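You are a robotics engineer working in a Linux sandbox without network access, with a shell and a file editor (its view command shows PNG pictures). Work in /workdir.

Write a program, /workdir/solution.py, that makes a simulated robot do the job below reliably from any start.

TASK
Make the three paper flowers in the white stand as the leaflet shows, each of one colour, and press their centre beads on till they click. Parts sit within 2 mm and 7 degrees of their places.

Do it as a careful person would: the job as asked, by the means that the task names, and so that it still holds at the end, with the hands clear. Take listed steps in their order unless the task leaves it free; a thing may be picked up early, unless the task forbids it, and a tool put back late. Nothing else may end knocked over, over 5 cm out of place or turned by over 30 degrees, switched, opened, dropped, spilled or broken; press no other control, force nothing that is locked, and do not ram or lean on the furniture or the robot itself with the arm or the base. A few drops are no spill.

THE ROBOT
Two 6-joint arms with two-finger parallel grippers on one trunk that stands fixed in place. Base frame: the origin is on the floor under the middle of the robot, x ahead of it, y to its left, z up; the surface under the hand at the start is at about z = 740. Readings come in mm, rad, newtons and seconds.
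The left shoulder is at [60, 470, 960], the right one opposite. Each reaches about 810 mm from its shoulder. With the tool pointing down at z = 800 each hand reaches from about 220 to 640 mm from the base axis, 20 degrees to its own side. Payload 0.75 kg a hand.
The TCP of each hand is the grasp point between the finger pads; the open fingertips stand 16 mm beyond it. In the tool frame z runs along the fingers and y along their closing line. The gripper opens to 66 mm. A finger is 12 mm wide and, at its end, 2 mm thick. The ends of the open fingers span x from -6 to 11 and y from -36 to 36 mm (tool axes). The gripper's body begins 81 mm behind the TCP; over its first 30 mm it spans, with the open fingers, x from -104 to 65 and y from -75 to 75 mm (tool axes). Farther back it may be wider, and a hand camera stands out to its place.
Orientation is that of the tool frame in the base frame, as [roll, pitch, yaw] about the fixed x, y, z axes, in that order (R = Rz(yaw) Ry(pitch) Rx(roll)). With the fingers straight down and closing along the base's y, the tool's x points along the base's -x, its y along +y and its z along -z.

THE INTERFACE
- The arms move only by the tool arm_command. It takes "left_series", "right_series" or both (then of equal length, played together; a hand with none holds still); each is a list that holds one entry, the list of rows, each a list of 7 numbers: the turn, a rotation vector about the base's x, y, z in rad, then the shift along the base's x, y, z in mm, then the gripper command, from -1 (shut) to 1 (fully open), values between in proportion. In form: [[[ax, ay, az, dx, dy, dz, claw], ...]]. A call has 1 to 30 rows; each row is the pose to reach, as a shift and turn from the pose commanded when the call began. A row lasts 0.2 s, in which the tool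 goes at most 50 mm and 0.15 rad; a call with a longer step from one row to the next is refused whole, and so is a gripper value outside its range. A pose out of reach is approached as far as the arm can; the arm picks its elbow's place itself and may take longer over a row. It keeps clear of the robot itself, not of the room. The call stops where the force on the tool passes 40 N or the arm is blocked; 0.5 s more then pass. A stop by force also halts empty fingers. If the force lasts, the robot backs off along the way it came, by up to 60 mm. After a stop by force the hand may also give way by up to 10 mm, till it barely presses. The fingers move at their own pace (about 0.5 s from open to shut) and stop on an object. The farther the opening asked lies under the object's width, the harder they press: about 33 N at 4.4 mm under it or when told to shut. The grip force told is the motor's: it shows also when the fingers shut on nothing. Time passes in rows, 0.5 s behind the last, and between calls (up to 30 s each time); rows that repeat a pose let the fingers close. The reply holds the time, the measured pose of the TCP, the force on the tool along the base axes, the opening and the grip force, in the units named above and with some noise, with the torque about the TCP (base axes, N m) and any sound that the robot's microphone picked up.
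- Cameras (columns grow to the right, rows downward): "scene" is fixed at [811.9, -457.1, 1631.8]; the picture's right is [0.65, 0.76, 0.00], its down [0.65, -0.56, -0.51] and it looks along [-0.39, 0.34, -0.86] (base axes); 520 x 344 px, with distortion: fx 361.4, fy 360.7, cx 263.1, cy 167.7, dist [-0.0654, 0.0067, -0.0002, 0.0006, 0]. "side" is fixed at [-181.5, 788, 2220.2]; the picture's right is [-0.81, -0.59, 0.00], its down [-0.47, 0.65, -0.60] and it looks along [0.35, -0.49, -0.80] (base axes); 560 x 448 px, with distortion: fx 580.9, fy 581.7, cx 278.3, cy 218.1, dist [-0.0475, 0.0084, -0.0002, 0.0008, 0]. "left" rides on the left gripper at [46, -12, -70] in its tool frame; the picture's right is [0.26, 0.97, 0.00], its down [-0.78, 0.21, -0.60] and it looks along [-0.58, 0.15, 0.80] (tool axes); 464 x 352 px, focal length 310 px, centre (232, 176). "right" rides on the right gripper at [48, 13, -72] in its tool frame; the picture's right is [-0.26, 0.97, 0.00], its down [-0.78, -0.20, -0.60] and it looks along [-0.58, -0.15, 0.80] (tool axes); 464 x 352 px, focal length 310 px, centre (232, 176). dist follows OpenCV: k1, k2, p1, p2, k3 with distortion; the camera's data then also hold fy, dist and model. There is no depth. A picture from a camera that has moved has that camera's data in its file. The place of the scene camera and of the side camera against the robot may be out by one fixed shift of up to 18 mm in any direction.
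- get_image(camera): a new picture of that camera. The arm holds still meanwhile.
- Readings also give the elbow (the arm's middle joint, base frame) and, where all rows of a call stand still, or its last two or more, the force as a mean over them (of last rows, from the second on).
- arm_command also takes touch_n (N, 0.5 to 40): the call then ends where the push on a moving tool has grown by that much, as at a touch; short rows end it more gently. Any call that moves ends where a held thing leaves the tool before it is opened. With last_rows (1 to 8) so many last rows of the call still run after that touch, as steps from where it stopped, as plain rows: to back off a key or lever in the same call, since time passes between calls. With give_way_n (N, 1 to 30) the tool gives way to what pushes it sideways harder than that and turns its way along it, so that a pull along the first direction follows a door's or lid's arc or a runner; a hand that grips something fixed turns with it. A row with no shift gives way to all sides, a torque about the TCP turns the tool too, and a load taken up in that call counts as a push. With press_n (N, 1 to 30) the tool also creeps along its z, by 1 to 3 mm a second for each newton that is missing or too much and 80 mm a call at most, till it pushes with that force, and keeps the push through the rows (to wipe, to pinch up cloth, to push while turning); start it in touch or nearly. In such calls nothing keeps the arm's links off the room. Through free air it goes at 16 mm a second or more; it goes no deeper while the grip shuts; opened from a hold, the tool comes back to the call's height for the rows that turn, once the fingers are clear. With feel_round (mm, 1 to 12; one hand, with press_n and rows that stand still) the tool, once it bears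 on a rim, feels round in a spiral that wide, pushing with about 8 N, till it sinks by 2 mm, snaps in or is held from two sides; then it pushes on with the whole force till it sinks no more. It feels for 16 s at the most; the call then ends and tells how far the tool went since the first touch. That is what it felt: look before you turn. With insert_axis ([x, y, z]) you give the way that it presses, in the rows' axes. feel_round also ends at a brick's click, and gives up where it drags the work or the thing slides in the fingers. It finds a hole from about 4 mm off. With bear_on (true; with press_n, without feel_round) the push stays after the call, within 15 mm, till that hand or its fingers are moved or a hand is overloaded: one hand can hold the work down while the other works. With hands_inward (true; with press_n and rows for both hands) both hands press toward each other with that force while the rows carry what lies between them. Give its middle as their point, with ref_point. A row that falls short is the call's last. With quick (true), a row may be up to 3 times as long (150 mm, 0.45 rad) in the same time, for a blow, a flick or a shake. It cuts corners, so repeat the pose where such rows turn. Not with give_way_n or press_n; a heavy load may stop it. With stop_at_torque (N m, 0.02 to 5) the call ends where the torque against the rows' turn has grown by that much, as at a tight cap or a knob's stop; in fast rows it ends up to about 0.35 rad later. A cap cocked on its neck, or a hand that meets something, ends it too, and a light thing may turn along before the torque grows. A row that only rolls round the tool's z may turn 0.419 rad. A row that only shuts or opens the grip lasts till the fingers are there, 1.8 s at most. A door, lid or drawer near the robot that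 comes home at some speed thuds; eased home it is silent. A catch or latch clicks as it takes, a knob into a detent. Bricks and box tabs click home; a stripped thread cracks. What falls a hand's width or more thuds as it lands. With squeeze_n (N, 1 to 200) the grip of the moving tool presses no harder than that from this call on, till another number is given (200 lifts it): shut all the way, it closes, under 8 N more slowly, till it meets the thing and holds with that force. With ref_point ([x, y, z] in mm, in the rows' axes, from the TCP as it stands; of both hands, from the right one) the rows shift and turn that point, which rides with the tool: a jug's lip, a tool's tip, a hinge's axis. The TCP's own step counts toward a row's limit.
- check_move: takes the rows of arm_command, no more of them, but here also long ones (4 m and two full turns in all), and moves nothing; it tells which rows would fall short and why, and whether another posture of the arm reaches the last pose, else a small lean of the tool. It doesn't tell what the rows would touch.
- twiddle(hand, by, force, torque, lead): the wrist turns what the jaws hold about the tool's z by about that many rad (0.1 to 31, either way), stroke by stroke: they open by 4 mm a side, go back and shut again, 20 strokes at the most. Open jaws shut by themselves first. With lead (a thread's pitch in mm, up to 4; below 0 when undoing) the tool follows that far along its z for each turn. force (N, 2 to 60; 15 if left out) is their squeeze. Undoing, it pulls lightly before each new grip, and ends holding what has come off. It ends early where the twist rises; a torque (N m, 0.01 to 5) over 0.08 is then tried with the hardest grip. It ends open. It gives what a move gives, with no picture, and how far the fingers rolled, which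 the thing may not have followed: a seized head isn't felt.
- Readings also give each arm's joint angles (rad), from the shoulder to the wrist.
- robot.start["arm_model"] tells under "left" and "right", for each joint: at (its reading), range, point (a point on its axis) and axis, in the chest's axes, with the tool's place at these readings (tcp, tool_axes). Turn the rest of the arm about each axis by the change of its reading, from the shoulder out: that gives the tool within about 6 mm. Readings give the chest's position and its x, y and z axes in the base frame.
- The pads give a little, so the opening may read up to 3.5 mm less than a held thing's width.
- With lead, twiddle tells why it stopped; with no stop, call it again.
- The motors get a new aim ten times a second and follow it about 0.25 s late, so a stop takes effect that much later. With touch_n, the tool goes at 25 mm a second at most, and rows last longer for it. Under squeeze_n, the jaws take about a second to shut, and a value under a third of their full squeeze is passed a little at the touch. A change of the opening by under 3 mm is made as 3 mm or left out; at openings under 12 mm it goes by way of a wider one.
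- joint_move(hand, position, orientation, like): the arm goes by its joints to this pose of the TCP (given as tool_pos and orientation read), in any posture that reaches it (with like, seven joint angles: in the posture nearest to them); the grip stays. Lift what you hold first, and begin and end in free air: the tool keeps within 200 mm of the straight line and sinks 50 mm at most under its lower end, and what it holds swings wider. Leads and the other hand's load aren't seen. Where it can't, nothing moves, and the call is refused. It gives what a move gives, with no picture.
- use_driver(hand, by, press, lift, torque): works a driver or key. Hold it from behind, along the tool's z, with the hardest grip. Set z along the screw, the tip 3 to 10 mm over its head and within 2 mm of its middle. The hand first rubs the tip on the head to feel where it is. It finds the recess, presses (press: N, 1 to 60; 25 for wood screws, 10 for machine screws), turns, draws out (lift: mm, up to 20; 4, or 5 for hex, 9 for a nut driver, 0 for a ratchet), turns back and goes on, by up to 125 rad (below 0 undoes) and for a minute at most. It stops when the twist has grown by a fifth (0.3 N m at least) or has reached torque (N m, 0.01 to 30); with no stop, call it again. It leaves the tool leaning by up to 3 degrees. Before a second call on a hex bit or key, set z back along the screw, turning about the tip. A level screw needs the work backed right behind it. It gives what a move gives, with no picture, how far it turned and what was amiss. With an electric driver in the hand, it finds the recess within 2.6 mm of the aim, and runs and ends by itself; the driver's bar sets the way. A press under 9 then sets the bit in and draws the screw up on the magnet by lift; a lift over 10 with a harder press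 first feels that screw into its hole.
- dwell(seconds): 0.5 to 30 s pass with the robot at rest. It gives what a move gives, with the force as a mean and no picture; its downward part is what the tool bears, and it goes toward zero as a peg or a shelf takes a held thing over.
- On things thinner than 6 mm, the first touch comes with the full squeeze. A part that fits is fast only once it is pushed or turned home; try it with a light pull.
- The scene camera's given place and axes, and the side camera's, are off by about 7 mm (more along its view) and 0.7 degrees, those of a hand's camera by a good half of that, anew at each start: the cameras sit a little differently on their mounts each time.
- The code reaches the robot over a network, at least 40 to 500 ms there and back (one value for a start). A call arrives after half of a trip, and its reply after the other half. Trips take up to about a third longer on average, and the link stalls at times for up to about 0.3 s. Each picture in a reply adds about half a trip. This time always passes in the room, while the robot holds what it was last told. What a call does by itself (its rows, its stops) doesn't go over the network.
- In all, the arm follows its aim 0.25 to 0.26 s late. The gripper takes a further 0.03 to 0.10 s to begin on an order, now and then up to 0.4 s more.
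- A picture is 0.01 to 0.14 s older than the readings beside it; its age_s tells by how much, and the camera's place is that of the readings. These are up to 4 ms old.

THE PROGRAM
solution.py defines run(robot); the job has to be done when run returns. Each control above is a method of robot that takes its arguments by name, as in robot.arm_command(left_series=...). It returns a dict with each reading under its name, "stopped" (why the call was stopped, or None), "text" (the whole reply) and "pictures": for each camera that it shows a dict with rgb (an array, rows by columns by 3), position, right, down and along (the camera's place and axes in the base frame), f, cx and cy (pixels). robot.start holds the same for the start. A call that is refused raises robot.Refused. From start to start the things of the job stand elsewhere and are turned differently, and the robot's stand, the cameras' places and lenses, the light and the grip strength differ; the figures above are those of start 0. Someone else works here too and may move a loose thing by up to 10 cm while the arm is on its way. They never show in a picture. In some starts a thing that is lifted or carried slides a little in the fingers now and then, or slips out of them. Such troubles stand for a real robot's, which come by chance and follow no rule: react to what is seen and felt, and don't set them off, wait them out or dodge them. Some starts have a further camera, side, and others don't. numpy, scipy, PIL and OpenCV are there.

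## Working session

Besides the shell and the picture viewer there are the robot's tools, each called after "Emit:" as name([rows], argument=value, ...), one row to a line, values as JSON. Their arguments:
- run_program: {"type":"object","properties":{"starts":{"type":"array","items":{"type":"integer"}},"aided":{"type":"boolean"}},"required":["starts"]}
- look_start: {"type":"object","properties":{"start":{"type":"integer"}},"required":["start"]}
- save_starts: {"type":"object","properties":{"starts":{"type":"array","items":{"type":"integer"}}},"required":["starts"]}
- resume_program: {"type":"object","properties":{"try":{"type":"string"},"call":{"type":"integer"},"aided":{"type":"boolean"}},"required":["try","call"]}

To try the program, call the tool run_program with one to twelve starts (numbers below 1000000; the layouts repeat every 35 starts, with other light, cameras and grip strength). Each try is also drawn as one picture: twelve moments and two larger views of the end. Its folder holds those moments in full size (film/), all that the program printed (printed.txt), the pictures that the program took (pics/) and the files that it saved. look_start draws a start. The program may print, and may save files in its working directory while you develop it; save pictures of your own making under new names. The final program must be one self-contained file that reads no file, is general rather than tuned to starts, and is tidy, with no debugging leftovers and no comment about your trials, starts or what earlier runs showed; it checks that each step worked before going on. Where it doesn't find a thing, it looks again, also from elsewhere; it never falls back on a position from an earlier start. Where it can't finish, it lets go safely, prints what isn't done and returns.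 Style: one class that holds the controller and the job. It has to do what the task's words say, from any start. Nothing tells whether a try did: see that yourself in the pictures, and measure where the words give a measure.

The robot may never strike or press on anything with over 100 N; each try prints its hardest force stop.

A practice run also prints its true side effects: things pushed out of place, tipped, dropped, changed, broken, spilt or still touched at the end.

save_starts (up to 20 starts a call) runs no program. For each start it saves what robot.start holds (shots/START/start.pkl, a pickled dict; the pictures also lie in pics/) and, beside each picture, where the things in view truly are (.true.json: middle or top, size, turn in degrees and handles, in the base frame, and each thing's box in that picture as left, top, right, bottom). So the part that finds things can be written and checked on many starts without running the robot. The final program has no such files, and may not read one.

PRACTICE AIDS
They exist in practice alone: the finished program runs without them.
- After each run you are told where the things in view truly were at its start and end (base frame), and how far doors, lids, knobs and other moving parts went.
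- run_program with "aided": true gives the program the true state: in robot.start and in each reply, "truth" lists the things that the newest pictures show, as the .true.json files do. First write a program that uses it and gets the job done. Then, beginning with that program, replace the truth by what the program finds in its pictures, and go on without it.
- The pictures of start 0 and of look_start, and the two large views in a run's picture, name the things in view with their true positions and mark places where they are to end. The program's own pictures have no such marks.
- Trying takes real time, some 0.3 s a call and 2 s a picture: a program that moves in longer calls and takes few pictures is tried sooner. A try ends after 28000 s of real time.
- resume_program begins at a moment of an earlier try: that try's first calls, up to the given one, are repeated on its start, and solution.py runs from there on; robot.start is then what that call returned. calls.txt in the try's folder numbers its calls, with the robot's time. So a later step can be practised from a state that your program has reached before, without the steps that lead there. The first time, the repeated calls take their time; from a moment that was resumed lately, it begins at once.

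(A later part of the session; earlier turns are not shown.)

Emit:
run_program(starts=[192,193,194,195,196,197,198,199,200,201,202,203])

```text
start 192: the program ran to its end; ended at 1443 s after 796 calls; force stops 0; side effects: none; picture: runs/037_start192/film.png
truly, at the start (base frame, mm): white flower stand middle [470.0, 76.0, 763.0], turned 52.0 degrees; moss card middle [332.0, -200.0, 757.0], turned -90.0 degrees; flower stem middle [535.0, -285.0, 811.0], turned -90.0 degrees; leaf collar middle [568.0, -199.0, 752.0], turned 103.0 degrees; large petal cup middle [440.0, 350.0, 754.0], turned -90.0 degrees; middle petal cup middle [328.0, 429.0, 754.0], turned -58.0 degrees; small petal cup middle [552.0, 437.0, 754.0], turned 20.0 degrees; flower stem middle [465.0, -285.0, 811.0], turned -90.0 degrees; leaf collar middle [467.0, -236.0, 752.0], turned -88.0 degrees; large petal cup middle [645.0, 296.0, 746.0], turned 2.0 degrees; middle petal cup middle [440.0, 268.0, 754.0], turned -62.0 degrees; small petal cup middle [352.0, 350.0, 754.0], turned -45.0 degrees; flower stem middle [395.0, -285.0, 811.0], turned -90.0 degrees; leaf collar middle [395.0, -200.0, 752.0], turned -90.0 degrees; large petal cup middle [296.0, 258.0, 753.0], turned -177.0 degrees; middle petal cup middle [528.0, 350.0, 754.0], turned -51.0 degrees
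truly, at the end (base frame, mm): white flower stand middle [469.0, 75.0, 763.0], turned 52.0 degrees; moss card middle [470.0, 75.0, 785.0], turned -128.0 degrees; flower stem middle [470.0, 75.0, 829.0], turned 9.0 degrees; leaf collar middle [470.0, 75.0, 870.0], turned 143.0 degrees; large petal cup middle [512.0, 131.0, 861.0], turned 111.0 degrees; middle petal cup middle [512.0, 131.0, 864.0], turned 21.0 degrees; small petal cup middle [513.0, 130.0, 867.0], turned -7.0 degrees; flower stem middle [426.0, 20.0, 811.0], turned -25.0 degrees; leaf collar middle [426.0, 20.0, 852.0], turned -38.0 degrees; large petal cup middle [469.0, 76.0, 879.0], turned -68.0 degrees; middle petal cup middle [470.0, 76.0, 882.0], turned 22.0 degrees; small petal cup middle [469.0, 75.0, 885.0], turned 172.0 degrees; flower stem middle [513.0, 130.0, 811.0], turned 51.0 degrees; leaf collar middle [513.0, 130.0, 852.0], turned 21.0 degrees; large petal cup middle [426.0, 20.0, 861.0], turned -69.0 degrees; middle petal cup middle [426.0, 20.0, 864.0], turned -159.0 degrees
Trouble: the large cup isn't where it was.
Trouble: the bead doesn't find the pin.
The three flowers are made.
calls 796 pics 174 clock 1443.1 real s 2486 cpu 115 MB 336

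start 193: the program ran to its end; ended at 2501 s after 1516 calls; force stops 0; side effects: none; picture: runs/037_start193/film.png
truly, at the start (base frame, mm): white flower stand middle [496.0, 79.0, 763.0], turned 47.0 degrees; moss card middle [382.0, -200.0, 757.0], turned -90.0 degrees; flower stem middle [585.0, -285.0, 811.0], turned -90.0 degrees; leaf collar middle [682.0, -202.0, 744.0], turned 14.0 degrees; large petal cup middle [490.0, 350.0, 754.0], turned -90.0 degrees; middle petal cup middle [374.0, 468.0, 754.0], turned 59.0 degrees; small petal cup middle [550.0, 285.0, 754.0], turned -119.0 degrees; flower stem middle [515.0, -285.0, 811.0], turned -90.0 degrees; leaf collar middle [515.0, -200.0, 752.0], turned -90.0 degrees; large petal cup middle [578.0, 432.0, 754.0], turned -79.0 degrees; middle petal cup middle [490.0, 268.0, 754.0], turned -62.0 degrees; small petal cup middle [402.0, 350.0, 754.0], turned -45.0 degrees; flower stem middle [445.0, -285.0, 811.0], turned -90.0 degrees; leaf collar middle [524.0, -127.0, 752.0], turned 159.0 degrees; large petal cup middle [396.0, 241.0, 754.0], turned -149.0 degrees; middle petal cup middle [578.0, 350.0, 754.0], turned -51.0 degrees
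truly, at the end (base frame, mm): white flower stand middle [473.0, 103.0, 763.0], turned 33.0 degrees; moss card middle [474.0, 104.0, 785.0], turned 33.0 degrees; flower stem middle [477.0, 102.0, 829.0], turned -132.0 degrees; leaf collar middle [414.0, 66.0, 852.0], turned 54.0 degrees; large petal cup middle [533.0, 141.0, 861.0], turned 152.0 degrees; middle petal cup middle [533.0, 142.0, 864.0], turned -178.0 degrees; small petal cup middle [533.0, 142.0, 867.0], turned -88.0 degrees; flower stem middle [414.0, 65.0, 811.0], turned -42.0 degrees; leaf collar middle [480.0, 101.0, 870.0], turned 5.0 degrees; large petal cup middle [481.0, 100.0, 879.0], turned -146.0 degrees; middle petal cup middle [481.0, 100.0, 882.0], turned 4.0 degrees; small petal cup middle [481.0, 100.0, 885.0], turned 37.0 degrees; flower stem middle [532.0, 141.0, 811.0], turned 18.0 degrees; leaf collar middle [532.0, 141.0, 852.0], turned 122.0 degrees; large petal cup middle [414.0, 66.0, 861.0], turned 150.0 degrees; middle petal cup middle [414.0, 66.0, 864.0], turned 2.0 degrees
Trouble: the stand isn't where it was.
Trouble: the bead doesn't find the pin.
Traceback (most recent call last):
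calls 1516 pics 350 clock 2500.6 real s 4613 cpu 193 MB 373

start 194: the program ran to its end; ended at 1850 s after 814 calls; force stops 0; side effects: none; picture: runs/037_start194/film.png
truly, at the start (base frame, mm): white flower stand middle [365.0, -50.0, 763.0], turned 169.0 degrees; moss card middle [332.0, -350.0, 757.0], turned -90.0 degrees; flower stem middle [535.0, -435.0, 811.0], turned -90.0 degrees; leaf collar middle [576.0, -312.0, 752.0], turned -99.0 degrees; large petal cup middle [440.0, 200.0, 754.0], turned -90.0 degrees; middle petal cup middle [312.0, 314.0, 754.0], turned -87.0 degrees; small petal cup middle [566.0, 91.0, 754.0], turned -61.0 degrees; flower stem middle [465.0, -435.0, 811.0], turned -90.0 degrees; leaf collar middle [323.0, -205.0, 745.0], turned 65.0 degrees; large petal cup middle [528.0, 282.0, 754.0], turned -79.0 degrees; middle petal cup middle [440.0, 118.0, 754.0], turned -62.0 degrees; small petal cup middle [352.0, 200.0, 754.0], turned -45.0 degrees; flower stem middle [395.0, -435.0, 811.0], turned -90.0 degrees; leaf collar middle [395.0, -350.0, 752.0], turned -90.0 degrees; large petal cup middle [310.0, 92.0, 754.0], turned 176.0 degrees; middle petal cup middle [528.0, 200.0, 754.0], turned -51.0 degrees
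truly, at the end (base frame, mm): white flower stand middle [365.0, -50.0, 763.0], turned 169.0 degrees; moss card middle [366.0, -51.0, 785.0], turned -11.0 degrees; flower stem middle [365.0, -50.0, 829.0], turned 111.0 degrees; leaf collar middle [434.0, -63.0, 852.0], turned -42.0 degrees; large petal cup middle [296.0, -37.0, 861.0], turned 170.0 degrees; middle petal cup middle [296.0, -37.0, 864.0], turned 20.0 degrees; small petal cup middle [296.0, -37.0, 867.0], turned -70.0 degrees; flower stem middle [434.0, -63.0, 811.0], turned 111.0 degrees; leaf collar middle [365.0, -51.0, 870.0], turned 79.0 degrees; large petal cup middle [365.0, -51.0, 879.0], turned 170.0 degrees; middle petal cup middle [364.0, -51.0, 882.0], turned -101.0 degrees; small petal cup middle [365.0, -50.0, 885.0], turned 49.0 degrees; flower stem middle [296.0, -38.0, 811.0], turned 154.0 degrees; leaf collar middle [296.0, -37.0, 852.0], turned -100.0 degrees; large petal cup middle [433.0, -64.0, 861.0], turned -72.0 degrees; middle petal cup middle [434.0, -63.0, 864.0], turned -161.0 degrees
The three flowers are made.
calls 814 pics 180 clock 1849.5 real s 3217 cpu 134 MB 357

start 195: the program ran to its end; ended at 1904 s after 984 calls; force stops 0; side effects: none; picture: runs/037_start195/film.png
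truly, at the start (base frame, mm): white flower stand middle [455.0, -89.0, 763.0], turned -90.0 degrees; moss card middle [318.0, -356.0, 757.0], turned -89.0 degrees; flower stem middle [523.0, -436.0, 811.0], turned -89.0 degrees; leaf collar middle [589.0, -374.0, 744.0], turned -65.0 degrees; large petal cup middle [440.0, 200.0, 754.0], turned -90.0 degrees; middle petal cup middle [383.0, 316.0, 754.0], turned -171.0 degrees; small petal cup middle [530.0, 96.0, 754.0], turned 43.0 degrees; flower stem middle [453.0, -438.0, 811.0], turned -89.0 degrees; leaf collar middle [556.0, -156.0, 744.0], turned 0.0 degrees; large petal cup middle [639.0, 197.0, 746.0], turned -29.0 degrees; middle petal cup middle [326.0, 15.0, 746.0], turned -7.0 degrees; small petal cup middle [352.0, 200.0, 754.0], turned -45.0 degrees; flower stem middle [383.0, -440.0, 811.0], turned -89.0 degrees; leaf collar middle [426.0, -350.0, 752.0], turned 106.0 degrees; large petal cup middle [427.0, 80.0, 754.0], turned -156.0 degrees; middle petal cup middle [528.0, 200.0, 754.0], turned -51.0 degrees
truly, at the end (base frame, mm): white flower stand middle [455.0, -89.0, 763.0], turned -90.0 degrees; moss card middle [455.0, -89.0, 785.0], turned 90.0 degrees; flower stem middle [455.0, -89.0, 829.0], turned -29.0 degrees; leaf collar middle [454.0, -159.0, 852.0], turned 120.0 degrees; large petal cup middle [456.0, -19.0, 861.0], turned 149.0 degrees; middle petal cup middle [455.0, -19.0, 864.0], turned -120.0 degrees; small petal cup middle [456.0, -20.0, 867.0], turned 90.0 degrees; flower stem middle [455.0, -159.0, 811.0], turned -39.0 degrees; leaf collar middle [456.0, -89.0, 870.0], turned 0.0 degrees; large petal cup middle [454.0, -89.0, 879.0], turned -29.0 degrees; middle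 petal cup middle [456.0, -89.0, 882.0], turned 0.0 degrees; small petal cup middle [456.0, -89.0, 885.0], turned 30.0 degrees; flower stem middle [455.0, -19.0, 811.0], turned -14.0 degrees; leaf collar middle [456.0, -19.0, 852.0], turned -1.0 degrees; large petal cup middle [455.0, -159.0, 861.0], turned -91.0 degrees; middle petal cup middle [455.0, -159.0, 864.0], turned -1.0 degrees
Trouble: the fingers don't get round the collar.
Trouble: the collar isn't where it was.
Trouble: the bead missed the pin.
The three flowers are made.
calls 984 pics 207 clock 1904.3 real s 3208 cpu 196 MB 394

start 196: the program ran to its end; ended at 1520 s after 796 calls; force stops 0; side effects: none; picture: runs/037_start196/film.png
truly, at the start (base frame, mm): white flower stand middle [399.0, 41.0, 763.0], turned -91.0 degrees; moss card middle [332.0, -250.0, 757.0], turned -90.0 degrees; flower stem middle [535.0, -335.0, 811.0], turned -90.0 degrees; leaf collar middle [589.0, -269.0, 745.0], turned 38.0 degrees; large petal cup middle [437.0, 223.0, 755.0], turned 23.0 degrees; middle petal cup middle [355.0, 408.0, 754.0], turned -73.0 degrees; small petal cup middle [569.0, 134.0, 746.0], turned 113.0 degrees; flower stem middle [465.0, -335.0, 811.0], turned -90.0 degrees; leaf collar middle [462.0, -218.0, 752.0], turned 179.0 degrees; large petal cup middle [571.0, 245.0, 754.0], turned 127.0 degrees; middle petal cup middle [293.0, 308.0, 750.0], turned 172.0 degrees; small petal cup middle [355.0, 326.0, 754.0], turned -45.0 degrees; flower stem middle [395.0, -335.0, 811.0], turned -90.0 degrees; leaf collar middle [395.0, -250.0, 752.0], turned -90.0 degrees; large petal cup middle [299.0, 144.0, 746.0], turned -100.0 degrees; middle petal cup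 middle [531.0, 326.0, 754.0], turned -51.0 degrees
truly, at the end (base frame, mm): white flower stand middle [399.0, 41.0, 763.0], turned -91.0 degrees; moss card middle [399.0, 42.0, 785.0], turned 89.0 degrees; flower stem middle [399.0, 41.0, 829.0], turned -15.0 degrees; leaf collar middle [399.0, 41.0, 870.0], turned 59.0 degrees; large petal cup middle [400.0, 111.0, 861.0], turned 27.0 degrees; middle petal cup middle [401.0, 111.0, 864.0], turned 117.0 degrees; small petal cup middle [401.0, 111.0, 867.0], turned 87.0 degrees; flower stem middle [398.0, -29.0, 811.0], turned -30.0 degrees; leaf collar middle [397.0, -29.0, 852.0], turned -61.0 degrees; large petal cup middle [399.0, 41.0, 879.0], turned 89.0 degrees; middle petal cup middle [399.0, 41.0, 882.0], turned -121.0 degrees; small petal cup middle [399.0, 41.0, 885.0], turned 149.0 degrees; flower stem middle [401.0, 111.0, 811.0], turned -3.0 degrees; leaf collar middle [401.0, 111.0, 852.0], turned 177.0 degrees; large petal cup middle [397.0, -29.0, 861.0], turned -150.0 degrees; middle petal cup middle [397.0, -29.0, 864.0], turned 179.0 degrees
Trouble: the right arm stopped (stopped in row 8 (right hand): the held thing left the tool; the commanded pos
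Trouble: the left arm stopped (stopped in row 6 (left hand): the held thing left the tool; the commanded pose 
The three flowers are made.
calls 796 pics 178 clock 1519.9 real s 2613 cpu 132 MB 384

start 197: the program ran to its end; ended at 2504 s after 1296 calls; force stops 0; side effects: none; picture: runs/037_start197/film.png
truly, at the start (base frame, mm): white flower stand middle [500.0, -12.0, 763.0], turned -148.0 degrees; moss card middle [332.0, -300.0, 757.0], turned -90.0 degrees; flower stem middle [535.0, -385.0, 811.0], turned -90.0 degrees; leaf collar middle [535.0, -300.0, 752.0], turned -90.0 degrees; large petal cup middle [440.0, 250.0, 754.0], turned -90.0 degrees; middle petal cup middle [291.0, 347.0, 750.0], turned 70.0 degrees; small petal cup middle [572.0, 144.0, 754.0], turned 169.0 degrees; flower stem middle [465.0, -385.0, 811.0], turned -90.0 degrees; leaf collar middle [314.0, -154.0, 745.0], turned -151.0 degrees; large petal cup middle [704.0, 284.0, 746.0], turned 135.0 degrees; middle petal cup middle [440.0, 168.0, 754.0], turned -62.0 degrees; small petal cup middle [352.0, 250.0, 754.0], turned -45.0 degrees; flower stem middle [395.0, -385.0, 811.0], turned -90.0 degrees; leaf collar middle [395.0, -300.0, 752.0], turned -90.0 degrees; large petal cup middle [295.0, 85.0, 746.0], turned -7.0 degrees; middle petal cup middle [528.0, 250.0, 754.0], turned -51.0 degrees
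truly, at the end (base frame, mm): white flower stand middle [498.0, -13.0, 763.0], turned -148.0 degrees; moss card middle [499.0, -13.0, 785.0], turned 32.0 degrees; flower stem middle [500.0, -11.0, 829.0], turned 77.0 degrees; leaf collar middle [502.0, -9.0, 870.0], turned 1.0 degrees; large petal cup middle [557.0, 24.0, 861.0], turned 152.0 degrees; middle petal cup middle [557.0, 24.0, 864.0], turned -118.0 degrees; small petal cup middle [557.0, 23.0, 867.0], turned -148.0 degrees; flower stem middle [439.0, -50.0, 811.0], turned -43.0 degrees; leaf collar middle [557.0, 23.0, 852.0], turned -59.0 degrees; large petal cup middle [502.0, -9.0, 879.0], turned 92.0 degrees; middle petal cup middle [502.0, -8.0, 882.0], turned 61.0 degrees; small petal cup middle [502.0, -9.0, 885.0], turned 150.0 degrees; flower stem middle [557.0, 24.0, 811.0], turned 17.0 degrees; leaf collar middle [440.0, -50.0, 852.0], turned -177.0 degrees; large petal cup middle [440.0, -50.0, 861.0], turned -28.0 degrees; middle petal cup middle [439.0, -51.0, 864.0], turned -118.0 degrees
Trouble: the fingers missed the middle cup.
Trouble: the fingers don't get round the small cup.
Trouble: the bead sits badly in the fingers.
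Traceback (most recent call last):
calls 1296 pics 289 clock 2504.4 real s 4107 cpu 151 MB 380

start 198: the program ran to its end; ended at 2478 s after 1110 calls; force stops 0; side effects: none; picture: runs/037_start198/film.png
truly, at the start (base frame, mm): white flower stand middle [480.0, 40.0, 763.0], turned 5.0 degrees; moss card middle [332.0, -250.0, 757.0], turned -90.0 degrees; flower stem middle [535.0, -335.0, 811.0], turned -90.0 degrees; leaf collar middle [571.0, -232.0, 752.0], turned -137.0 degrees; large petal cup middle [310.0, 106.0, 746.0], turned -80.0 degrees; middle petal cup middle [383.0, 409.0, 754.0], turned -100.0 degrees; small petal cup middle [660.0, 293.0, 746.0], turned -62.0 degrees; flower stem middle [465.0, -335.0, 811.0], turned -90.0 degrees; leaf collar middle [441.0, -164.0, 752.0], turned 9.0 degrees; large petal cup middle [528.0, 382.0, 754.0], turned -79.0 degrees; middle petal cup middle [440.0, 218.0, 754.0], turned -62.0 degrees; small petal cup middle [352.0, 300.0, 754.0], turned -45.0 degrees; flower stem middle [395.0, -335.0, 811.0], turned -90.0 degrees; leaf collar middle [395.0, -250.0, 752.0], turned -90.0 degrees; large petal cup middle [330.0, 206.0, 754.0], turned 78.0 degrees; middle petal cup middle [528.0, 300.0, 754.0], turned -51.0 degrees
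truly, at the end (base frame, mm): white flower stand middle [480.0, 41.0, 763.0], turned 4.0 degrees; moss card middle [480.0, 42.0, 785.0], turned 5.0 degrees; flower stem middle [480.0, 41.0, 829.0], turned 79.0 degrees; leaf collar middle [480.0, 41.0, 870.0], turned -146.0 degrees; large petal cup middle [551.0, 47.0, 861.0], turned 5.0 degrees; middle petal cup middle [549.0, 47.0, 864.0], turned -25.0 degrees; small petal cup middle [550.0, 47.0, 867.0], turned -115.0 degrees; flower stem middle [410.0, 37.0, 811.0], turned -11.0 degrees; leaf collar middle [411.0, 37.0, 852.0], turned -145.0 degrees; large petal cup middle [480.0, 40.0, 879.0], turned -56.0 degrees; middle petal cup middle [480.0, 40.0, 882.0], turned 34.0 degrees; small petal cup middle [480.0, 41.0, 885.0], turned 62.0 degrees; flower stem middle [550.0, 47.0, 811.0], turned 3.0 degrees; leaf collar middle [550.0, 47.0, 852.0], turned -27.0 degrees; large petal cup middle [411.0, 36.0, 861.0], turned -177.0 degrees; middle petal cup middle [411.0, 36.0, 864.0], turned -87.0 degrees
Trouble: the fingers don't get round the collar.
Trouble: the fingers don't get round the collar.
Trouble: the small cup sits badly in the fingers.
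The three flowers are made.
calls 1110 pics 243 clock 2478.1 real s 4121 cpu 191 MB 378

start 199: the program ran to its end; ended at 687 s after 320 calls; force stops 0; side effects: none; picture: runs/037_start199/film.png
truly, at the start (base frame, mm): white flower stand middle [497.0, 7.0, 763.0], turned -155.0 degrees; moss card middle [332.0, -300.0, 757.0], turned -90.0 degrees; flower stem middle [535.0, -385.0, 811.0], turned -90.0 degrees; leaf collar middle [535.0, -300.0, 752.0], turned -90.0 degrees; large petal cup middle [305.0, 51.0, 746.0], turned -8.0 degrees; middle petal cup middle [376.0, 354.0, 754.0], turned -154.0 degrees; small petal cup middle [697.0, 256.0, 746.0], turned 75.0 degrees; flower stem middle [465.0, -385.0, 811.0], turned -90.0 degrees; leaf collar middle [465.0, -300.0, 752.0], turned -90.0 degrees; large petal cup middle [534.0, 334.0, 754.0], turned -80.0 degrees; middle petal cup middle [483.0, 134.0, 754.0], turned -97.0 degrees; small petal cup middle [357.0, 256.0, 754.0], turned -46.0 degrees; flower stem middle [395.0, -385.0, 811.0], turned -90.0 degrees; leaf collar middle [395.0, -300.0, 752.0], turned -90.0 degrees; large petal cup middle [322.0, 153.0, 754.0], turned 81.0 degrees; middle petal cup middle [533.0, 253.0, 754.0], turned -52.0 degrees
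truly, at the end (base frame, mm): white flower stand middle [496.0, 8.0, 763.0], turned -155.0 degrees; moss card middle [496.0, 7.0, 785.0], turned 25.0 degrees; flower stem middle [535.0, -385.0, 811.0], turned -90.0 degrees; leaf collar middle [535.0, -300.0, 752.0], turned -90.0 degrees; large petal cup middle [305.0, 51.0, 746.0], turned -8.0 degrees; middle petal cup middle [376.0, 354.0, 754.0], turned -154.0 degrees; small petal cup middle [697.0, 256.0, 746.0], turned 75.0 degrees; flower stem middle [465.0, -385.0, 811.0], turned -90.0 degrees; leaf collar middle [465.0, -300.0, 752.0], turned -90.0 degrees; large petal cup middle [534.0, 334.0, 754.0], turned -80.0 degrees; middle petal cup middle [483.0, 134.0, 754.0], turned -97.0 degrees; small petal cup middle [357.0, 256.0, 754.0], turned -46.0 degrees; flower stem middle [395.0, -385.0, 811.0], turned -90.0 degrees; leaf collar middle [395.0, -300.0, 752.0], turned -90.0 degrees; large petal cup middle [322.0, 153.0, 754.0], turned 81.0 degrees; middle petal cup middle [533.0, 253.0, 754.0], turned -52.0 degrees
Trouble: the fingers missed the card.
Trouble: the fingers missed the card.
Trouble: the fingers missed the card.
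calls 320 pics 73 clock 687.2 real s 1148 cpu 140 MB 369
Not done: the card.

start 200: the program ran to its end; ended at 1720 s after 908 calls; force stops 0; side effects: none; picture: runs/037_start200/film.png
truly, at the start (base frame, mm): white flower stand middle [325.0, -61.0, 763.0], turned -6.0 degrees; moss card middle [282.0, -300.0, 757.0], turned -90.0 degrees; flower stem middle [485.0, -385.0, 811.0], turned -90.0 degrees; leaf collar middle [521.0, -159.0, 745.0], turned -59.0 degrees; large petal cup middle [390.0, 250.0, 754.0], turned -90.0 degrees; middle petal cup middle [311.0, 369.0, 754.0], turned 128.0 degrees; small petal cup middle [582.0, 220.0, 746.0], turned 13.0 degrees; flower stem middle [415.0, -385.0, 811.0], turned -90.0 degrees; leaf collar middle [415.0, -300.0, 752.0], turned -90.0 degrees; large petal cup middle [637.0, 321.0, 746.0], turned -122.0 degrees; middle petal cup middle [491.0, 52.0, 746.0], turned -142.0 degrees; small petal cup middle [302.0, 250.0, 754.0], turned -45.0 degrees; flower stem middle [345.0, -385.0, 811.0], turned -90.0 degrees; leaf collar middle [345.0, -300.0, 752.0], turned -90.0 degrees; large petal cup middle [277.0, 71.0, 746.0], turned -83.0 degrees; middle petal cup middle [478.0, 250.0, 754.0], turned -51.0 degrees
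truly, at the end (base frame, mm): white flower stand middle [325.0, -61.0, 763.0], turned -6.0 degrees; moss card middle [326.0, -60.0, 785.0], turned 174.0 degrees; flower stem middle [325.0, -61.0, 829.0], turned 102.0 degrees; leaf collar middle [325.0, -61.0, 870.0], turned -96.0 degrees; large petal cup middle [255.0, -54.0, 861.0], turned -6.0 degrees; middle petal cup middle [255.0, -54.0, 864.0], turned -96.0 degrees; small petal cup middle [255.0, -54.0, 867.0], turned -6.0 degrees; flower stem middle [395.0, -68.0, 811.0], turned -37.0 degrees; leaf collar middle [395.0, -69.0, 852.0], turned -156.0 degrees; large petal cup middle [325.0, -62.0, 879.0], turned -126.0 degrees; middle petal cup middle [325.0, -62.0, 882.0], turned -156.0 degrees; small petal cup middle [325.0, -61.0, 885.0], turned 116.0 degrees; flower stem middle [256.0, -53.0, 811.0], turned 141.0 degrees; leaf collar middle [255.0, -54.0, 852.0], turned -96.0 degrees; large petal cup middle [395.0, -69.0, 861.0], turned -6.0 degrees; middle petal cup middle [395.0, -69.0, 864.0], turned 25.0 degrees
Trouble: the fingers don't get round the bead.
Trouble: the fingers don't get round the bead.
Trouble: the fingers missed the bead.
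The three flowers are made.
calls 908 pics 199 clock 1719.6 real s 2986 cpu 214 MB 390

start 201: the program ran to its end; ended at 1655 s after 811 calls; force stops 0; side effects: none; picture: runs/037_start201/film.png
truly, at the start (base frame, mm): white flower stand middle [422.0, 104.0, 763.0], turned -177.0 degrees; moss card middle [374.0, -203.0, 757.0], turned -90.0 degrees; flower stem middle [578.0, -287.0, 811.0], turned -90.0 degrees; leaf collar middle [606.0, -201.0, 752.0], turned 112.0 degrees; large petal cup middle [494.0, 353.0, 754.0], turned -93.0 degrees; middle petal cup middle [387.0, 465.0, 754.0], turned -100.0 degrees; small petal cup middle [627.0, 247.0, 754.0], turned 173.0 degrees; flower stem middle [508.0, -287.0, 811.0], turned -90.0 degrees; leaf collar middle [507.0, -202.0, 752.0], turned -90.0 degrees; large petal cup middle [599.0, 172.0, 746.0], turned -158.0 degrees; middle petal cup middle [528.0, 279.0, 754.0], turned -84.0 degrees; small petal cup middle [406.0, 357.0, 754.0], turned -48.0 degrees; flower stem middle [438.0, -288.0, 811.0], turned -90.0 degrees; leaf collar middle [437.0, -203.0, 752.0], turned -90.0 degrees; large petal cup middle [369.0, 228.0, 752.0], turned 19.0 degrees; middle petal cup middle [581.0, 349.0, 754.0], turned -54.0 degrees
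truly, at the end (base frame, mm): white flower stand middle [422.0, 104.0, 763.0], turned -176.0 degrees; moss card middle [422.0, 104.0, 785.0], turned 4.0 degrees; flower stem middle [422.0, 104.0, 829.0], turned 64.0 degrees; leaf collar middle [423.0, 104.0, 870.0], turned -146.0 degrees; large petal cup middle [492.0, 109.0, 861.0], turned -56.0 degrees; middle petal cup middle [492.0, 108.0, 864.0], turned 94.0 degrees; small petal cup middle [492.0, 108.0, 867.0], turned -177.0 degrees; flower stem middle [352.0, 100.0, 811.0], turned 77.0 degrees; leaf collar middle [352.0, 100.0, 852.0], turned -25.0 degrees; large petal cup middle [422.0, 104.0, 879.0], turned -177.0 degrees; middle petal cup middle [422.0, 104.0, 882.0], turned -87.0 degrees; small petal cup middle [422.0, 104.0, 885.0], turned 3.0 degrees; flower stem middle [492.0, 109.0, 811.0], turned 63.0 degrees; leaf collar middle [492.0, 109.0, 852.0], turned 94.0 degrees; large petal cup middle [353.0, 101.0, 861.0], turned 5.0 degrees; middle petal cup middle [353.0, 101.0, 864.0], turned -86.0 degrees
Trouble: the left arm stopped (stopped in row 6 (left hand): the held thing left the tool; the commanded pose 
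The three flowers are made.
calls 811 pics 178 clock 1655.3 real s 2930 cpu 127 MB 386

start 202: the program ran to its end; ended at 1691 s after 960 calls; force stops 0; side effects: none; picture: runs/037_start202/film.png
truly, at the start (base frame, mm): white flower stand middle [464.0, -55.0, 763.0], turned -146.0 degrees; moss card middle [367.0, -309.0, 757.0], turned -88.0 degrees; flower stem middle [573.0, -385.0, 811.0], turned -88.0 degrees; leaf collar middle [667.0, -269.0, 744.0], turned 97.0 degrees; large petal cup middle [490.0, 250.0, 754.0], turned -90.0 degrees; middle petal cup middle [342.0, 323.0, 751.0], turned -109.0 degrees; small petal cup middle [563.0, 184.0, 754.0], turned -51.0 degrees; flower stem middle [503.0, -388.0, 811.0], turned -88.0 degrees; leaf collar middle [509.0, -253.0, 752.0], turned 127.0 degrees; large petal cup middle [681.0, 324.0, 746.0], turned 122.0 degrees; middle petal cup middle [485.0, 139.0, 754.0], turned -36.0 degrees; small petal cup middle [402.0, 250.0, 754.0], turned -45.0 degrees; flower stem middle [433.0, -391.0, 811.0], turned -88.0 degrees; leaf collar middle [430.0, -306.0, 752.0], turned -88.0 degrees; large petal cup middle [347.0, 114.0, 749.0], turned 42.0 degrees; middle petal cup middle [578.0, 250.0, 754.0], turned -51.0 degrees
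truly, at the end (base frame, mm): white flower stand middle [464.0, -55.0, 763.0], turned -146.0 degrees; moss card middle [465.0, -55.0, 785.0], turned 35.0 degrees; flower stem middle [465.0, -55.0, 829.0], turned -37.0 degrees; leaf collar middle [464.0, -55.0, 870.0], turned 124.0 degrees; large petal cup middle [521.0, -15.0, 861.0], turned 155.0 degrees; middle petal cup middle [522.0, -16.0, 864.0], turned 64.0 degrees; small petal cup middle [522.0, -15.0, 867.0], turned -25.0 degrees; flower stem middle [407.0, -95.0, 811.0], turned -38.0 degrees; leaf collar middle [521.0, -16.0, 852.0], turned 65.0 degrees; large petal cup middle [464.0, -56.0, 879.0], turned 95.0 degrees; middle petal cup middle [465.0, -56.0, 882.0], turned 65.0 degrees; small petal cup middle [465.0, -56.0, 885.0], turned 96.0 degrees; flower stem middle [522.0, -15.0, 811.0], turned -9.0 degrees; leaf collar middle [406.0, -94.0, 852.0], turned 5.0 degrees; large petal cup middle [406.0, -95.0, 861.0], turned 34.0 degrees; middle petal cup middle [407.0, -95.0, 864.0], turned 5.0 degrees
A small cup has left the hand.
Trouble: the right arm stopped (out of reach).
Trouble: the right arm stopped (stopped in row 8 (right hand): the held thing left the tool; the commanded pos
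The three flowers are made.
calls 960 pics 209 clock 1690.7 real s 2908 cpu 130 MB 381

start 203: the program ran to its end; ended at 1576 s after 714 calls; force stops 0; side effects: none; picture: runs/037_start203/film.png
truly, at the start (base frame, mm): white flower stand middle [449.0, 63.0, 763.0], turned -148.0 degrees; moss card middle [382.0, -250.0, 757.0], turned -90.0 degrees; flower stem middle [585.0, -335.0, 811.0], turned -90.0 degrees; leaf collar middle [626.0, -93.0, 744.0], turned 144.0 degrees; large petal cup middle [490.0, 300.0, 754.0], turned -90.0 degrees; middle petal cup middle [429.0, 380.0, 754.0], turned -73.0 degrees; small petal cup middle [639.0, 136.0, 746.0], turned 37.0 degrees; flower stem middle [515.0, -335.0, 811.0], turned -90.0 degrees; leaf collar middle [434.0, -102.0, 744.0], turned -141.0 degrees; large petal cup middle [703.0, 341.0, 746.0], turned -156.0 degrees; middle petal cup middle [490.0, 218.0, 754.0], turned -62.0 degrees; small petal cup middle [402.0, 300.0, 754.0], turned -45.0 degrees; flower stem middle [445.0, -335.0, 811.0], turned -90.0 degrees; leaf collar middle [539.0, -85.0, 744.0], turned -125.0 degrees; large petal cup middle [368.0, 218.0, 754.0], turned 80.0 degrees; middle petal cup middle [578.0, 300.0, 754.0], turned -51.0 degrees
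truly, at the end (base frame, mm): white flower stand middle [449.0, 63.0, 763.0], turned -148.0 degrees; moss card middle [449.0, 63.0, 785.0], turned 32.0 degrees; flower stem middle [449.0, 63.0, 829.0], turned -87.0 degrees; leaf collar middle [659.0, -25.0, 744.0], turned 136.0 degrees; large petal cup middle [508.0, 99.0, 861.0], turned -147.0 degrees; middle petal cup middle [508.0, 100.0, 864.0], turned 2.0 degrees; small petal cup middle [509.0, 99.0, 867.0], turned 32.0 degrees; flower stem middle [389.0, 27.0, 811.0], turned -13.0 degrees; leaf collar middle [389.0, 26.0, 852.0], turned -118.0 degrees; large petal cup middle [703.0, 341.0, 746.0], turned -156.0 degrees; middle petal cup middle [490.0, 219.0, 754.0], turned -62.0 degrees; small petal cup middle [401.0, 300.0, 754.0], turned -45.0 degrees; flower stem middle [508.0, 100.0, 811.0], turned 18.0 degrees; leaf collar middle [509.0, 100.0, 852.0], turned 62.0 degrees; large petal cup middle [390.0, 27.0, 861.0], turned 152.0 degrees; middle petal cup middle [389.0, 26.0, 864.0], turned -117.0 degrees
Trouble: no grasp is found for a green collar.
Trouble: there is no way to push the collar free.
Trouble: no grasp is found for a green collar.
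calls 714 pics 164 clock 1576.2 real s 2388 cpu 129 MB 383
Not done: the collar of the yellow flower.
```

```bash
cd /workdir; for s in 193 197 198 199 203; do echo "#### $s"; grep -E "^(Trouble|A |== call)" runs/037_start$s/trace.txt | awk '/^== call/{last=$0; next} {print last " | " $0}' | cut -c1-150; done
```

```text
#### 193
== call 53 t 109 card None | Trouble: the stand isn't where it was.
== call 716 t 1264 bead pink | Trouble: the bead doesn't find the pin.
#### 197
== call 382 t 719 middle pink | Trouble: the middle cup isn't where it was.
== call 385 t 728 middle pink | Trouble: the fingers missed the middle cup.
== call 556 t 1036 small purple | Trouble: the fingers don't get round the small cup.
== call 744 t 1398 bead purple | Trouble: the bead sits badly in the fingers.
#### 198
== call 213 t 467 collar pink | Trouble: the collar isn't where it was.
== call 225 t 505 collar pink | Trouble: the fingers don't get round the collar.
== call 238 t 542 collar pink | Trouble: the fingers don't get round the collar.
== call 605 t 1337 small pink | Trouble: the small cup sits badly in the fingers.
#### 199
== call 69 t 146 card None | Trouble: the card isn't in its place.
== call 145 t 278 card None | Trouble: the right arm stopped (stopped in row 3 (right hand): the held thing left the tool; the commanded pose is now t
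== call 145 t 278 card None | A card has left the hand.
== call 169 t 333 card None | Trouble: the fingers missed the card.
== call 180 t 359 card None | Trouble: the fingers missed the card.
== call 206 t 417 card None | Trouble: the fingers missed the card.
== call 218 t 442 card None | Trouble: the fingers missed the card.
== call 230 t 471 card None | Trouble: the fingers missed the card.
== call 256 t 535 card None | Trouble: the fingers missed the card.
== call 272 t 574 card None | Trouble: the fingers missed the card.
== call 284 t 602 card None | Trouble: the fingers missed the card.
== call 311 t 660 card None | Trouble: the fingers missed the card.
#### 203
== call 264 t 537 collar yellow | Trouble: the collar isn't where it was.
== call 277 t 574 collar yellow | Trouble: no grasp is found for a green collar.
== call 284 t 598 collar yellow | Trouble: there is no way to push the collar free.
== call 293 t 628 collar yellow | Trouble: no grasp is found for a green collar.
== call 302 t 658 collar yellow | Trouble: there is no way to push the collar free.
== call 311 t 686 collar yellow | Trouble: no grasp is found for a green collar.
== call 320 t 714 collar yellow | Trouble: there is no way to push the collar free.
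== call 329 t 743 collar yellow | Trouble: no grasp is found for a green collar.
== call 338 t 773 collar yellow | Trouble: there is no way to push the collar free.
== call 347 t 802 collar yellow | Trouble: no grasp is found for a green collar.
== call 356 t 832 collar yellow | Trouble: there is no way to push the collar free.
== call 365 t 861 collar yellow | Trouble: no grasp is found for a green collar.
== call 374 t 890 collar yellow | Trouble: there is no way to push the collar free.
== call 383 t 922 collar yellow | Trouble: no grasp is found for a green collar.
```

```bash
cd /workdir; grep -v "^   pic" runs/037_start199/trace.txt | cut -c1-200 | head -120
```

```text
loose green [ 538. -300.] 745.0 collar 0.017 [538.0, -299.2, 748.2] tilt 1.2 az -18 yaw 29.9
loose green [ 468. -300.] 745.0 collar 0.016 [468.2, -299.1, 747.9] tilt 0.7 az -99 yaw 29.9
loose green [ 398. -298.] 745.0 collar 0.008 [398.3, -299.5, 747.2] tilt 0.7 az -82 yaw 29.9
loose purple [318. 156.] 745.0 large 0.015 [325.4, 154.5, 747.3] tilt 0.9 az 104 yaw 20.8
loose purple [544. 256.] 745.0 middle 0.009 [537.1, 253.4, 748.0] tilt 0.9 az -140 yaw 8.6
loose purple [452. 340.] 745.0 small 0.011 [450.3, 337.9, 747.6] tilt 2.8 az -81 yaw 24.9
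loose pink [312.  44.] 745.0 large 0.041 [308.2, 52.7, 741.1] tilt 0.2 az 81 yaw 51.6
loose pink [380. 356.] 745.0 middle 0.056 [379.4, 356.3, 748.0] tilt 5.0 az -99 yaw 26.4
loose pink [702. 256.] 745.0 small 0.023 [701.5, 255.8, 741.6] tilt 2.8 az 177 yaw 15.8
loose yellow [548. 338.] 745.0 large 0.007 [538.9, 335.9, 747.3] tilt 1.8 az -159 yaw 39.9
loose yellow [490. 134.] 745.0 middle 0.008 [486.3, 134.9, 748.4] tilt 1.0 az 131 yaw 23.3
loose yellow [360. 258.] 745.0 small 0.047 [360.2, 256.9, 747.7] tilt 1.6 az 3 yaw 14.1
loose brown [ 580. -246.] 745.0 bead 0.021 [583.0, -253.5, 756.2] tilt 88.5 az 126 yaw 154.7
loose brown [ 348. -158.] 745.0 bead 0.021 [347.7, -151.0, 749.1] tilt 89.5 az -90 yaw 10.2
loose brown [ 396. -192.] 745.0 bead 0.062 [398.1, -189.3, 750.7] tilt 28.0 az -126 yaw -0.7
== call 45 t 71 card None
plan card right cost 3.3 take 1.2 grasp 22 direct
check card [334.7, -299.2, 756.0] tilt 0.0 az -92 yaw 89.9 -> [334.6, -299.2, 756.0] tilt 0.0 az 0 yaw 89.9 0.029
shut card right 53.5 miss [-0.1 -0.8 -0.1] [334.6, -315.0, 768.6] tilt 30.0 az -90 yaw -90.1
load card moved [ 0.1  0.3 -0. ] turn [0.  0.  0.3] miss 0.026 shown 0.47 53.5
== call 52 t 113 card None
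travel right 930 2.8 627
load card moved [-0.2 -0.1  0. ] turn [ 0. -0. -0.] miss 0.033 shown 0.47 53.5
hole score 1.61
sight [ 0.4 -0.5  0. ]
travel right 830 2.0 280
load card moved [-0.1 -0.1 -0. ] turn [-0. -0. -0.] miss 0.029 shown 0.47 53.5
hole score 1.67
sight [-0.1  1.2  0. ]
load card moved [ 0.2  0.1 -0. ] turn [-0.  0.  0.] miss 0.032 shown 0.47 53.5
  lowered 5 [-0.8 -0.7 -1.5]
  lowered 0 [1.2 1.5 3.1]
== call 69 t 146 card None
rim [27.8 32.9] 11.9
card seat [[2.5, -0.1, 0.0], [2.5, 1.1, 0.0]] 0.002 rim z 789.6
travel right 880 4.3 629
nudge right [-2.  -2.3 -0. ] 0.4 [-2.  -1.1  0.3] [2.6 0.2 3.6]
nudge right [-2.  -2.3 -0. ] 0.7 [-3.7 -2.6  0.2] [2.6 0.2 3.6]
rim [32.  20.8] 6.5
card seat [[2.5, 0.0, -0.0], [2.5, 1.4, 0.0]] 0.003 rim z 790.0
nudge right [-1.9 -2.7 -0. ] 0.4 [-2.7 -0.6  0.3] [2.5 0.4 3.5]
nudge right [-1.9 -2.7 -0. ] 0.7 [-1.1 -4.5  0.2] [2.5 0.4 3.5]
rim [31.2 21.8] 7.7
card seat [[2.5, 0.1, -0.0], [2.5, 1.4, 0.0]] 0.003 rim z 790.2
nudge right [-1.9 -2.6 -0. ] 0.4 [-0.8 -1.6  0.1] [1.8 0.4 3.4]
nudge right [-1.9 -2.6 -0. ] 0.7 [-1.9 -3.   0.3] [1.8 0.4 3.4]
rim [29.8 21.7] 7.7
card seat [[2.5, 0.1, -0.0], [2.5, 1.4, -0.0]] 0.003 rim z 790.4
nudge right [-1.9 -2.6  0. ] 0.4 [-2.  -2.3  0.2] [1.7 0.9 3.7]
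rim [28.8 21.8] 7.0
card seat [[2.3, 0.1, -0.0], [2.3, 1.4, -0.0]] 0.005 rim z 790.5
nudge right [-1.7 -2.5  0. ] 0.4 [-3.  -1.7  0. ] [2.2 1.2 3.6]
rim [29.9 21.8] 7.2
card seat [[2.4, 0.1, -0.0], [2.4, 1.4, -0.0]] 0.003 rim z 790.4
nudge right [-1.8 -2.6  0. ] 0.4 [-0.8 -0.9  0.1] [1.4 0.7 3.6]
nudge right [-1.8 -2.6  0. ] 0.7 [-3.4 -3.1  0. ] [1.4 0.7 3.6]
Trouble: the card isn't in its place.
== call 132 t 240 card None
patches [(0.92, [532.0, 22.0, 797.0]), (0.92, [472.0, -6.0, 797.0])]
== call 145 t 278 card None
plan card right cost 11.2 take 10.2 grasp 37 direct
check card [502.8, 9.5, 787.0] tilt 0.0 az -160 yaw 25.4 -> [502.7, 9.8, 787.0] tilt 0.0 az 0 yaw 25.6 0.005
shut card right 53.5 miss [-0.2 -0.6 -0.4] [474.7, -3.6, 805.4] tilt 20.0 az 26 yaw 25.6
  [153] stopped in row 3 (right hand): the held thing left the tool; the commanded pose is now the measured one
Trouble: the right arm stopped (stopped in row 3 (right hand): the held thing left the tool; the commanded pose is now the measured one).
A card has left the hand.
== call 156 t 300 card None
patches [(0.92, [470.0, -8.0, 797.0]), (0.92, [534.0, 22.0, 797.0])]
== call 169 t 333 card None
plan card right cost 7.9 take 6.6 grasp 41 direct
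check card [501.4, 8.0, 787.0] tilt 0.0 az 31 yaw 25.1 -> [501.8, 7.5, 787.0] tilt 0.0 az 0 yaw 24.8 0.017
shut card right 0.0 miss [ 0.9 -0.3 -0.1] [471.5, -6.5, 804.2] tilt 30.0 az 25 yaw 24.8
Trouble: the fingers missed the card.
== call 176 t 355 card None
== call 180 t 359 card None
plan card right cost 8.0 take 6.6 grasp 41 direct
check card [499.6, 11.9, 787.0] tilt 0.0 az 12 yaw 24.8 -> [499.5, 12.2, 787.0] tilt 0.0 az 0 yaw 24.7 0.014
shut card right 0.0 miss [-0.2  0.6  0.4] [469.2, -1.8, 804.2] tilt 30.0 az 25 yaw 24.7
Trouble: the fingers missed the card.
== call 189 t 384 card None
== call 193 t 388 card None
shove card right [ 0.92 -0.38  0.  ] False 29.5 [402.1, 42.7, 806.9] tilt 25.0 az 30 yaw 30.0
== call 202 t 412 card None
== call 206 t 417 card None
plan card right cost 7.0 take 5.9 grasp 5 direct
check card [500.3, 11.9, 787.0] tilt 0.0 az 41 yaw 24.9 -> [500.3, 12.1, 787.0] tilt 0.0 az 0 yaw 25.0 0.012
shut card right 0.0 miss [0.4 0.2 0.2] [492.8, 8.5, 804.2] tilt 30.0 az 25 yaw 25.0
Trouble: the fingers missed the card.
== call 214 t 438 card None
== call 218 t 442 card None
plan card right cost 7.7 take 6.3 grasp 41 direct
check card [500.3, 12.2, 787.0] tilt 0.0 az 13 yaw 24.8 -> [500.7, 12.6, 787.0] tilt 0.0 az 0 yaw 24.9 0.014
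shut card right 0.0 miss [ 0.6  0.1 -0.4] [470.5, -1.5, 804.2] tilt 30.0 az 25 yaw 24.9
Trouble: the fingers missed the card.
== call 226 t 466 card None
== call 230 t 471 card None
plan card right cost 7.8 take 6.5 grasp 41 direct
check card [500.7, 10.7, 787.0] tilt 0.0 az 12 yaw 24.8 -> [501.0, 10.3, 787.0] tilt 0.0 az 0 yaw 24.6 0.014
shut card right 0.0 miss [-0.3 -0.1 -0.3] [470.7, -3.5, 804.2] tilt 30.0 az 25 yaw 24.6
Trouble: the fingers missed the card.
== call 238 t 490 card None
== call 242 t 495 card None
shove card left [-0.71 -0.71  0.  ] False 29.7 [573.2, 98.8, 810.9] tilt 25.0 az -60 yaw -60.0
== call 251 t 523 card None
== call 256 t 535 card None
plan card right cost 11.3 take 10.1 grasp 5 direct
check card [501.4, 11.8, 787.0] tilt 0.0 az -114 yaw 24.6 -> [500.6, 11.6, 787.0] tilt 0.0 az 0 yaw 24.7 0.01
shut card right 0.0 miss [0.4 1.3 1. ] [493.0, 8.1, 804.2] tilt 30.0 az 25 yaw 24.7
Trouble: the fingers missed the card.
== call 268 t 570 card None
== call 272 t 574 card None
plan card right cost 7.7 take 6.3 grasp 41 direct
check card [500.8, 11.3, 787.0] tilt 0.0 az 7 yaw 24.7 -> [501.1, 11.8, 787.0] tilt 0.0 az 0 yaw 24.7 0.012
shut card right 0.0 miss [-0.2 -0.1 -0.2] [470.9, -2.1, 804.2] tilt 30.0 az 25 yaw 24.7
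Trouble: the fingers missed the card.
== call 280 t 598 card None
== call 284 t 602 card None
plan card right cost 7.7 take 6.3 grasp 41 direct
check card [501.3, 10.5, 787.0] tilt 0.0 az 8 yaw 24.5 -> [501.9, 9.9, 787.0] tilt 0.0 az 0 yaw 24.3 0.017
shut card right 0.0 miss [-0.6 -0.1 -0.3] [471.5, -3.8, 804.2] tilt 30.0 az 24 yaw 24.3
```

```bash
cd /workdir; awk '/^== call/{n=$3} n>=860 && n<1010' runs/037_start193/trace.txt | grep -v "^   pic" | cut -c1-170 | head -90; echo ...; grep "^== call" runs/037_start193/trace.txt | tail -45 | awk '{printf "%s:%s:%s ", $3,$5,$7}'; tail -32 runs/037_start193/trace.txt | head -16 | cut -c1-170
```

```text
== call 879 t 1582 bead purple
bead purple [-1.1 -1.5  0. ] miss 0.11 False
bloom purple [-0.1 -0.1  1. ] spin -3.3 miss 0.03
travel right 930 1.7 644
straddle left [410.4, 64.9, 902.1] tilt 0.0 az 0 yaw 30.0 [-0.9 -1.3 -0. ] miss 0.15 7.5
touch [-0.1 -0.3  0.7] 8.2
press 0 False [0. 0. 0.] 8.2 [5.4, -6.0, 2.6]
press 3 False [-0.7  0.7 -0. ] 8.2 [1.1, -1.9, 3.2]
press 6 False [-1.7  1.6 -0.1] 8.2 [-0.2, 0.0, 4.8]
press 9 False [-1.3  1.1 -0.2] 8.2 [-0.6, 2.0, 6.0]
press 12 False [-1.4  0.7 -0.8] 8.2 [-3.5, 4.6, 8.6]
press 15 False [-0.2 -0.6 -1.5] 8.2 [-3.5, 4.3, 12.1]
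press 18 False [ 0.2 -1.1 -1.7] 8.2 [1.4, -1.0, 17.4]
press 21 False [-1.1 -0.  -2. ] 8.2 [-1.0, 1.2, 18.4]
  [896] heard: snap
press 24 True [-0.9 -0.3 -2.1] 8.2 [-2.4, 2.8, 24.0]
eased [ 1.   1.3 -1. ]
== call 900 t 1611 bead purple
bead purple [ 1.3 -2.5 -0. ] miss 0.14 True
bloom purple [0.4 0.6 0.2] spin -3.6 miss 0.16
== call 901 t 1611 bead yellow
travel left 930 2.7 271
travel left 930 6.9 720
loose brown [362. -58.] 745.0 bead 0.026 [367.2, -50.4, 748.2] tilt 85.3 az -131 yaw -128.0
== call 906 t 1622 bead yellow
plan bead right cost 13.0 take 0.9 grasp 9 relay
check bead [367.3, -50.4, 747.5] tilt 90.0 az -131 yaw -131.0 -> [367.8, -49.9, 747.5] tilt 90.0 az -131 yaw -131.0 0.002
travel right 830 2.0 350
shut bead right 14.0 miss [-0.5  0.   0.5] [361.5, -57.1, 761.9] tilt 22.0 az 49 yaw -131.0
load bead moved [3.3 2.9 0. ] turn [-0.1 -0.1  0. ] miss 0.032 shown 0.48 14.0
== call 918 t 1652 bead yellow
put down [308.0, -152.0, 740.0] tilt 0.0 az 0 yaw 0.0 [304.5, -141.0, 764.9] tilt 45.5 az -75 yaw -75.1 9.9
travel right 830 7.1 390
== call 925 t 1664 bead yellow
travel right 830 2.0 285
loose brown [ 306. -148.] 745.0 bead 0.032 [305.6, -147.8, 742.7] tilt 1.9 az 152 yaw -0.0
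== call 929 t 1670 bead yellow
plan bead left cost 1.1 take 0.4 grasp 0 direct
travel right 830 1.0 397
travel left 880 4.6 1011
check bead [305.3, -147.6, 740.0] tilt 0.0 az 0 yaw -0.0 -> [304.8, -147.5, 740.0] tilt 0.0 az 0 yaw -0.0 0.003
shut bead left 14.0 miss [-0.6 -0.2  0.7] [304.8, -138.1, 762.4] tilt 30.0 az -90 yaw -90.0
load bead moved [-0.8 -0.6  0. ] turn [-0.  0. -0.] miss 0.013 shown 0.72 14.0
== call 941 t 1694 bead yellow
travel left 880 2.3 435
load bead moved [0.1 0.1 0. ] turn [ 0. -0.  0.] miss 0.016 shown 0.83 14.0
pin score 0.94
sight [-2.8  0.   0. ]
depth 6.0
  lowered 7 [ 0.7 -0.4  2.7]
  lowered 4 [-0.1  0.7 -0.9]
  lowered 2 [0.1 0.1 0.3]
  lowered 0 [ 1.2 -1.1  0.6]
  lowered -2 [-0.  -0.   0.2]
  lowered -4.5 [-0.2  0.1  0.7]
load bead moved [-0. -0.  0.] turn [ 0. -0. -0.] miss 0.015 shown 0.82 14.0
  lowered -6.0 [ 0.2 -0.3 -0. ]
== call 966 t 1732 bead yellow
bead yellow [-0.5 -0.6  0. ] miss 0.01 False
bloom yellow [-0.   0.3  0.7] spin -0.3 miss 0.03
travel left 930 1.2 342
straddle left [470.7, 107.9, 920.1] tilt 0.0 az 0 yaw -75.0 [-0.5  1.3  0. ] miss 0.06 7.5
touch [ 0.3 -0.2  1.3] 7.0
press 0 False [0. 0. 0.] 7.0 [7.0, -6.7, 3.0]
press 3 False [-0.6  0.  -0.2] 7.0 [3.5, -4.0, 4.3]
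press 6 False [-1.2  0.3 -0.5] 7.0 [2.6, -2.7, 6.0]
press 9 False [-1.5  0.6 -0.6] 7.0 [0.8, -0.8, 7.0]
press 12 False [-2.3  0.8 -1.2] 7.0 [-4.2, 3.7, 7.2]
press 15 False [-0.5  0.2 -1.6] 7.0 [-3.9, 3.6, 11.7]
press 18 False [ 1.3  0.3 -2.2] 7.0 [-1.0, 0.5, 15.0]
press 21 False [ 0.6  1.2 -2.3] 7.4 [-3.4, 3.5, 16.9]
  [982] heard: snap
press 24 True [ 1.7  1.8 -2.9] 7.0 [-0.1, 1.8, 23.1]
eased [ 0.8  2.6 -1.4]
== call 986 t 1755 bead yellow
bead yellow [4.8 3.9 0. ] miss 0.05 True
bloom yellow [ 0.8 -1.1  1.3] spin 1.4 miss 0.04
rim [ 7.8 20.6] 0.0
rim [ 7.9 23.8] 11.8
stand [473.2, 105.2, 787.0] tilt 0.0 az 0 yaw 33.2 True
straddle left [473.2, 107.5, 918.8] tilt 0.0 az 0 yaw 15.0 [ 0.1 -2.   0. ] miss 0.13 7.5
touch [ 0.9 -0.4  1. ] 8.2
== call 1006 t 1785 bead yellow
bead yellow [0.3 5.5 0. ] miss 0.12 True
bloom yellow [0.1 0.3 0.7] spin 0.5 miss 0.04
rim [ 6.  27.9] 4.1
stand [473.4, 105.7, 787.0] tilt 0.0 az 0 yaw 33.1 True
straddle left [469.9, 110.8, 918.8] tilt 0.0 az 0 yaw 0.0 [-0.3  0.4  0. ] miss 0.16 7.5
touch [0.  0.3 0.7] 8.2
...
795:1387:purple 800:1399:purple 812:1445:purple 820:1460:purple 825:1472:purple 834:1492:purple 840:1504:purple 846:1516:purple 857:1538:purple 879:1582:purple 900:1611:purple 901:1611:yellow 906:1622:yellow 918:1652:yellow 925:1664:yellow 929:1670:yellow 941:1694:yellow 966:1732:yellow 986:1755:yellow 1006:1785:yellow 1029:1818:yellow 1050:1848:yellow 1072:1880:yellow 1092:1907:yellow 1115:1937:yellow 1137:1970:yellow 1160:2008:yellow 1183:2039:yellow 1204:2065:yellow 1226:2100:yellow 1245:2125:yellow 1265:2150:yellow 1266:2150:pink 1268:2153:purple 1290:2184:purple 1299:2194:yellow 1321:2222:yellow 1343:2254:yellow 1364:2283:yellow 1384:2309:yellow 1407:2340:yellow 1428:2372:yellow 1450:2402:yellow 1473:2435:yellow 1495:2469:yellow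 == call 1495 t 2469 bead yellow
   pic 344 call 1496 left close_views
bead yellow [ 3.  -5.4  0. ] miss 0.08 True
bloom yellow [ 0.5 -0.   0.9] spin 0.5 miss 0.05
   pic 345 call 1498 left views_of
   pic 346 call 1500 left views_of
   pic 347 call 1502 left views_of
   pic 348 call 1504 left views_of
rim [ 5.  23.5] 5.7
rim [ 9.9 25.9] 11.8
stand [474.0, 105.4, 787.0] tilt 0.0 az 0 yaw 33.1 True
   pic 349 call 1506 left straddle
straddle left [472.8, 100.7, 918.8] tilt 0.0 az 0 yaw -15.0 [-1.2  1.   0. ] miss 0.13 7.5
touch [ 0.2 -0.2  0.3] 7.8
Traceback (most recent call last):
  File "solution.py", line 3163, in _work
```

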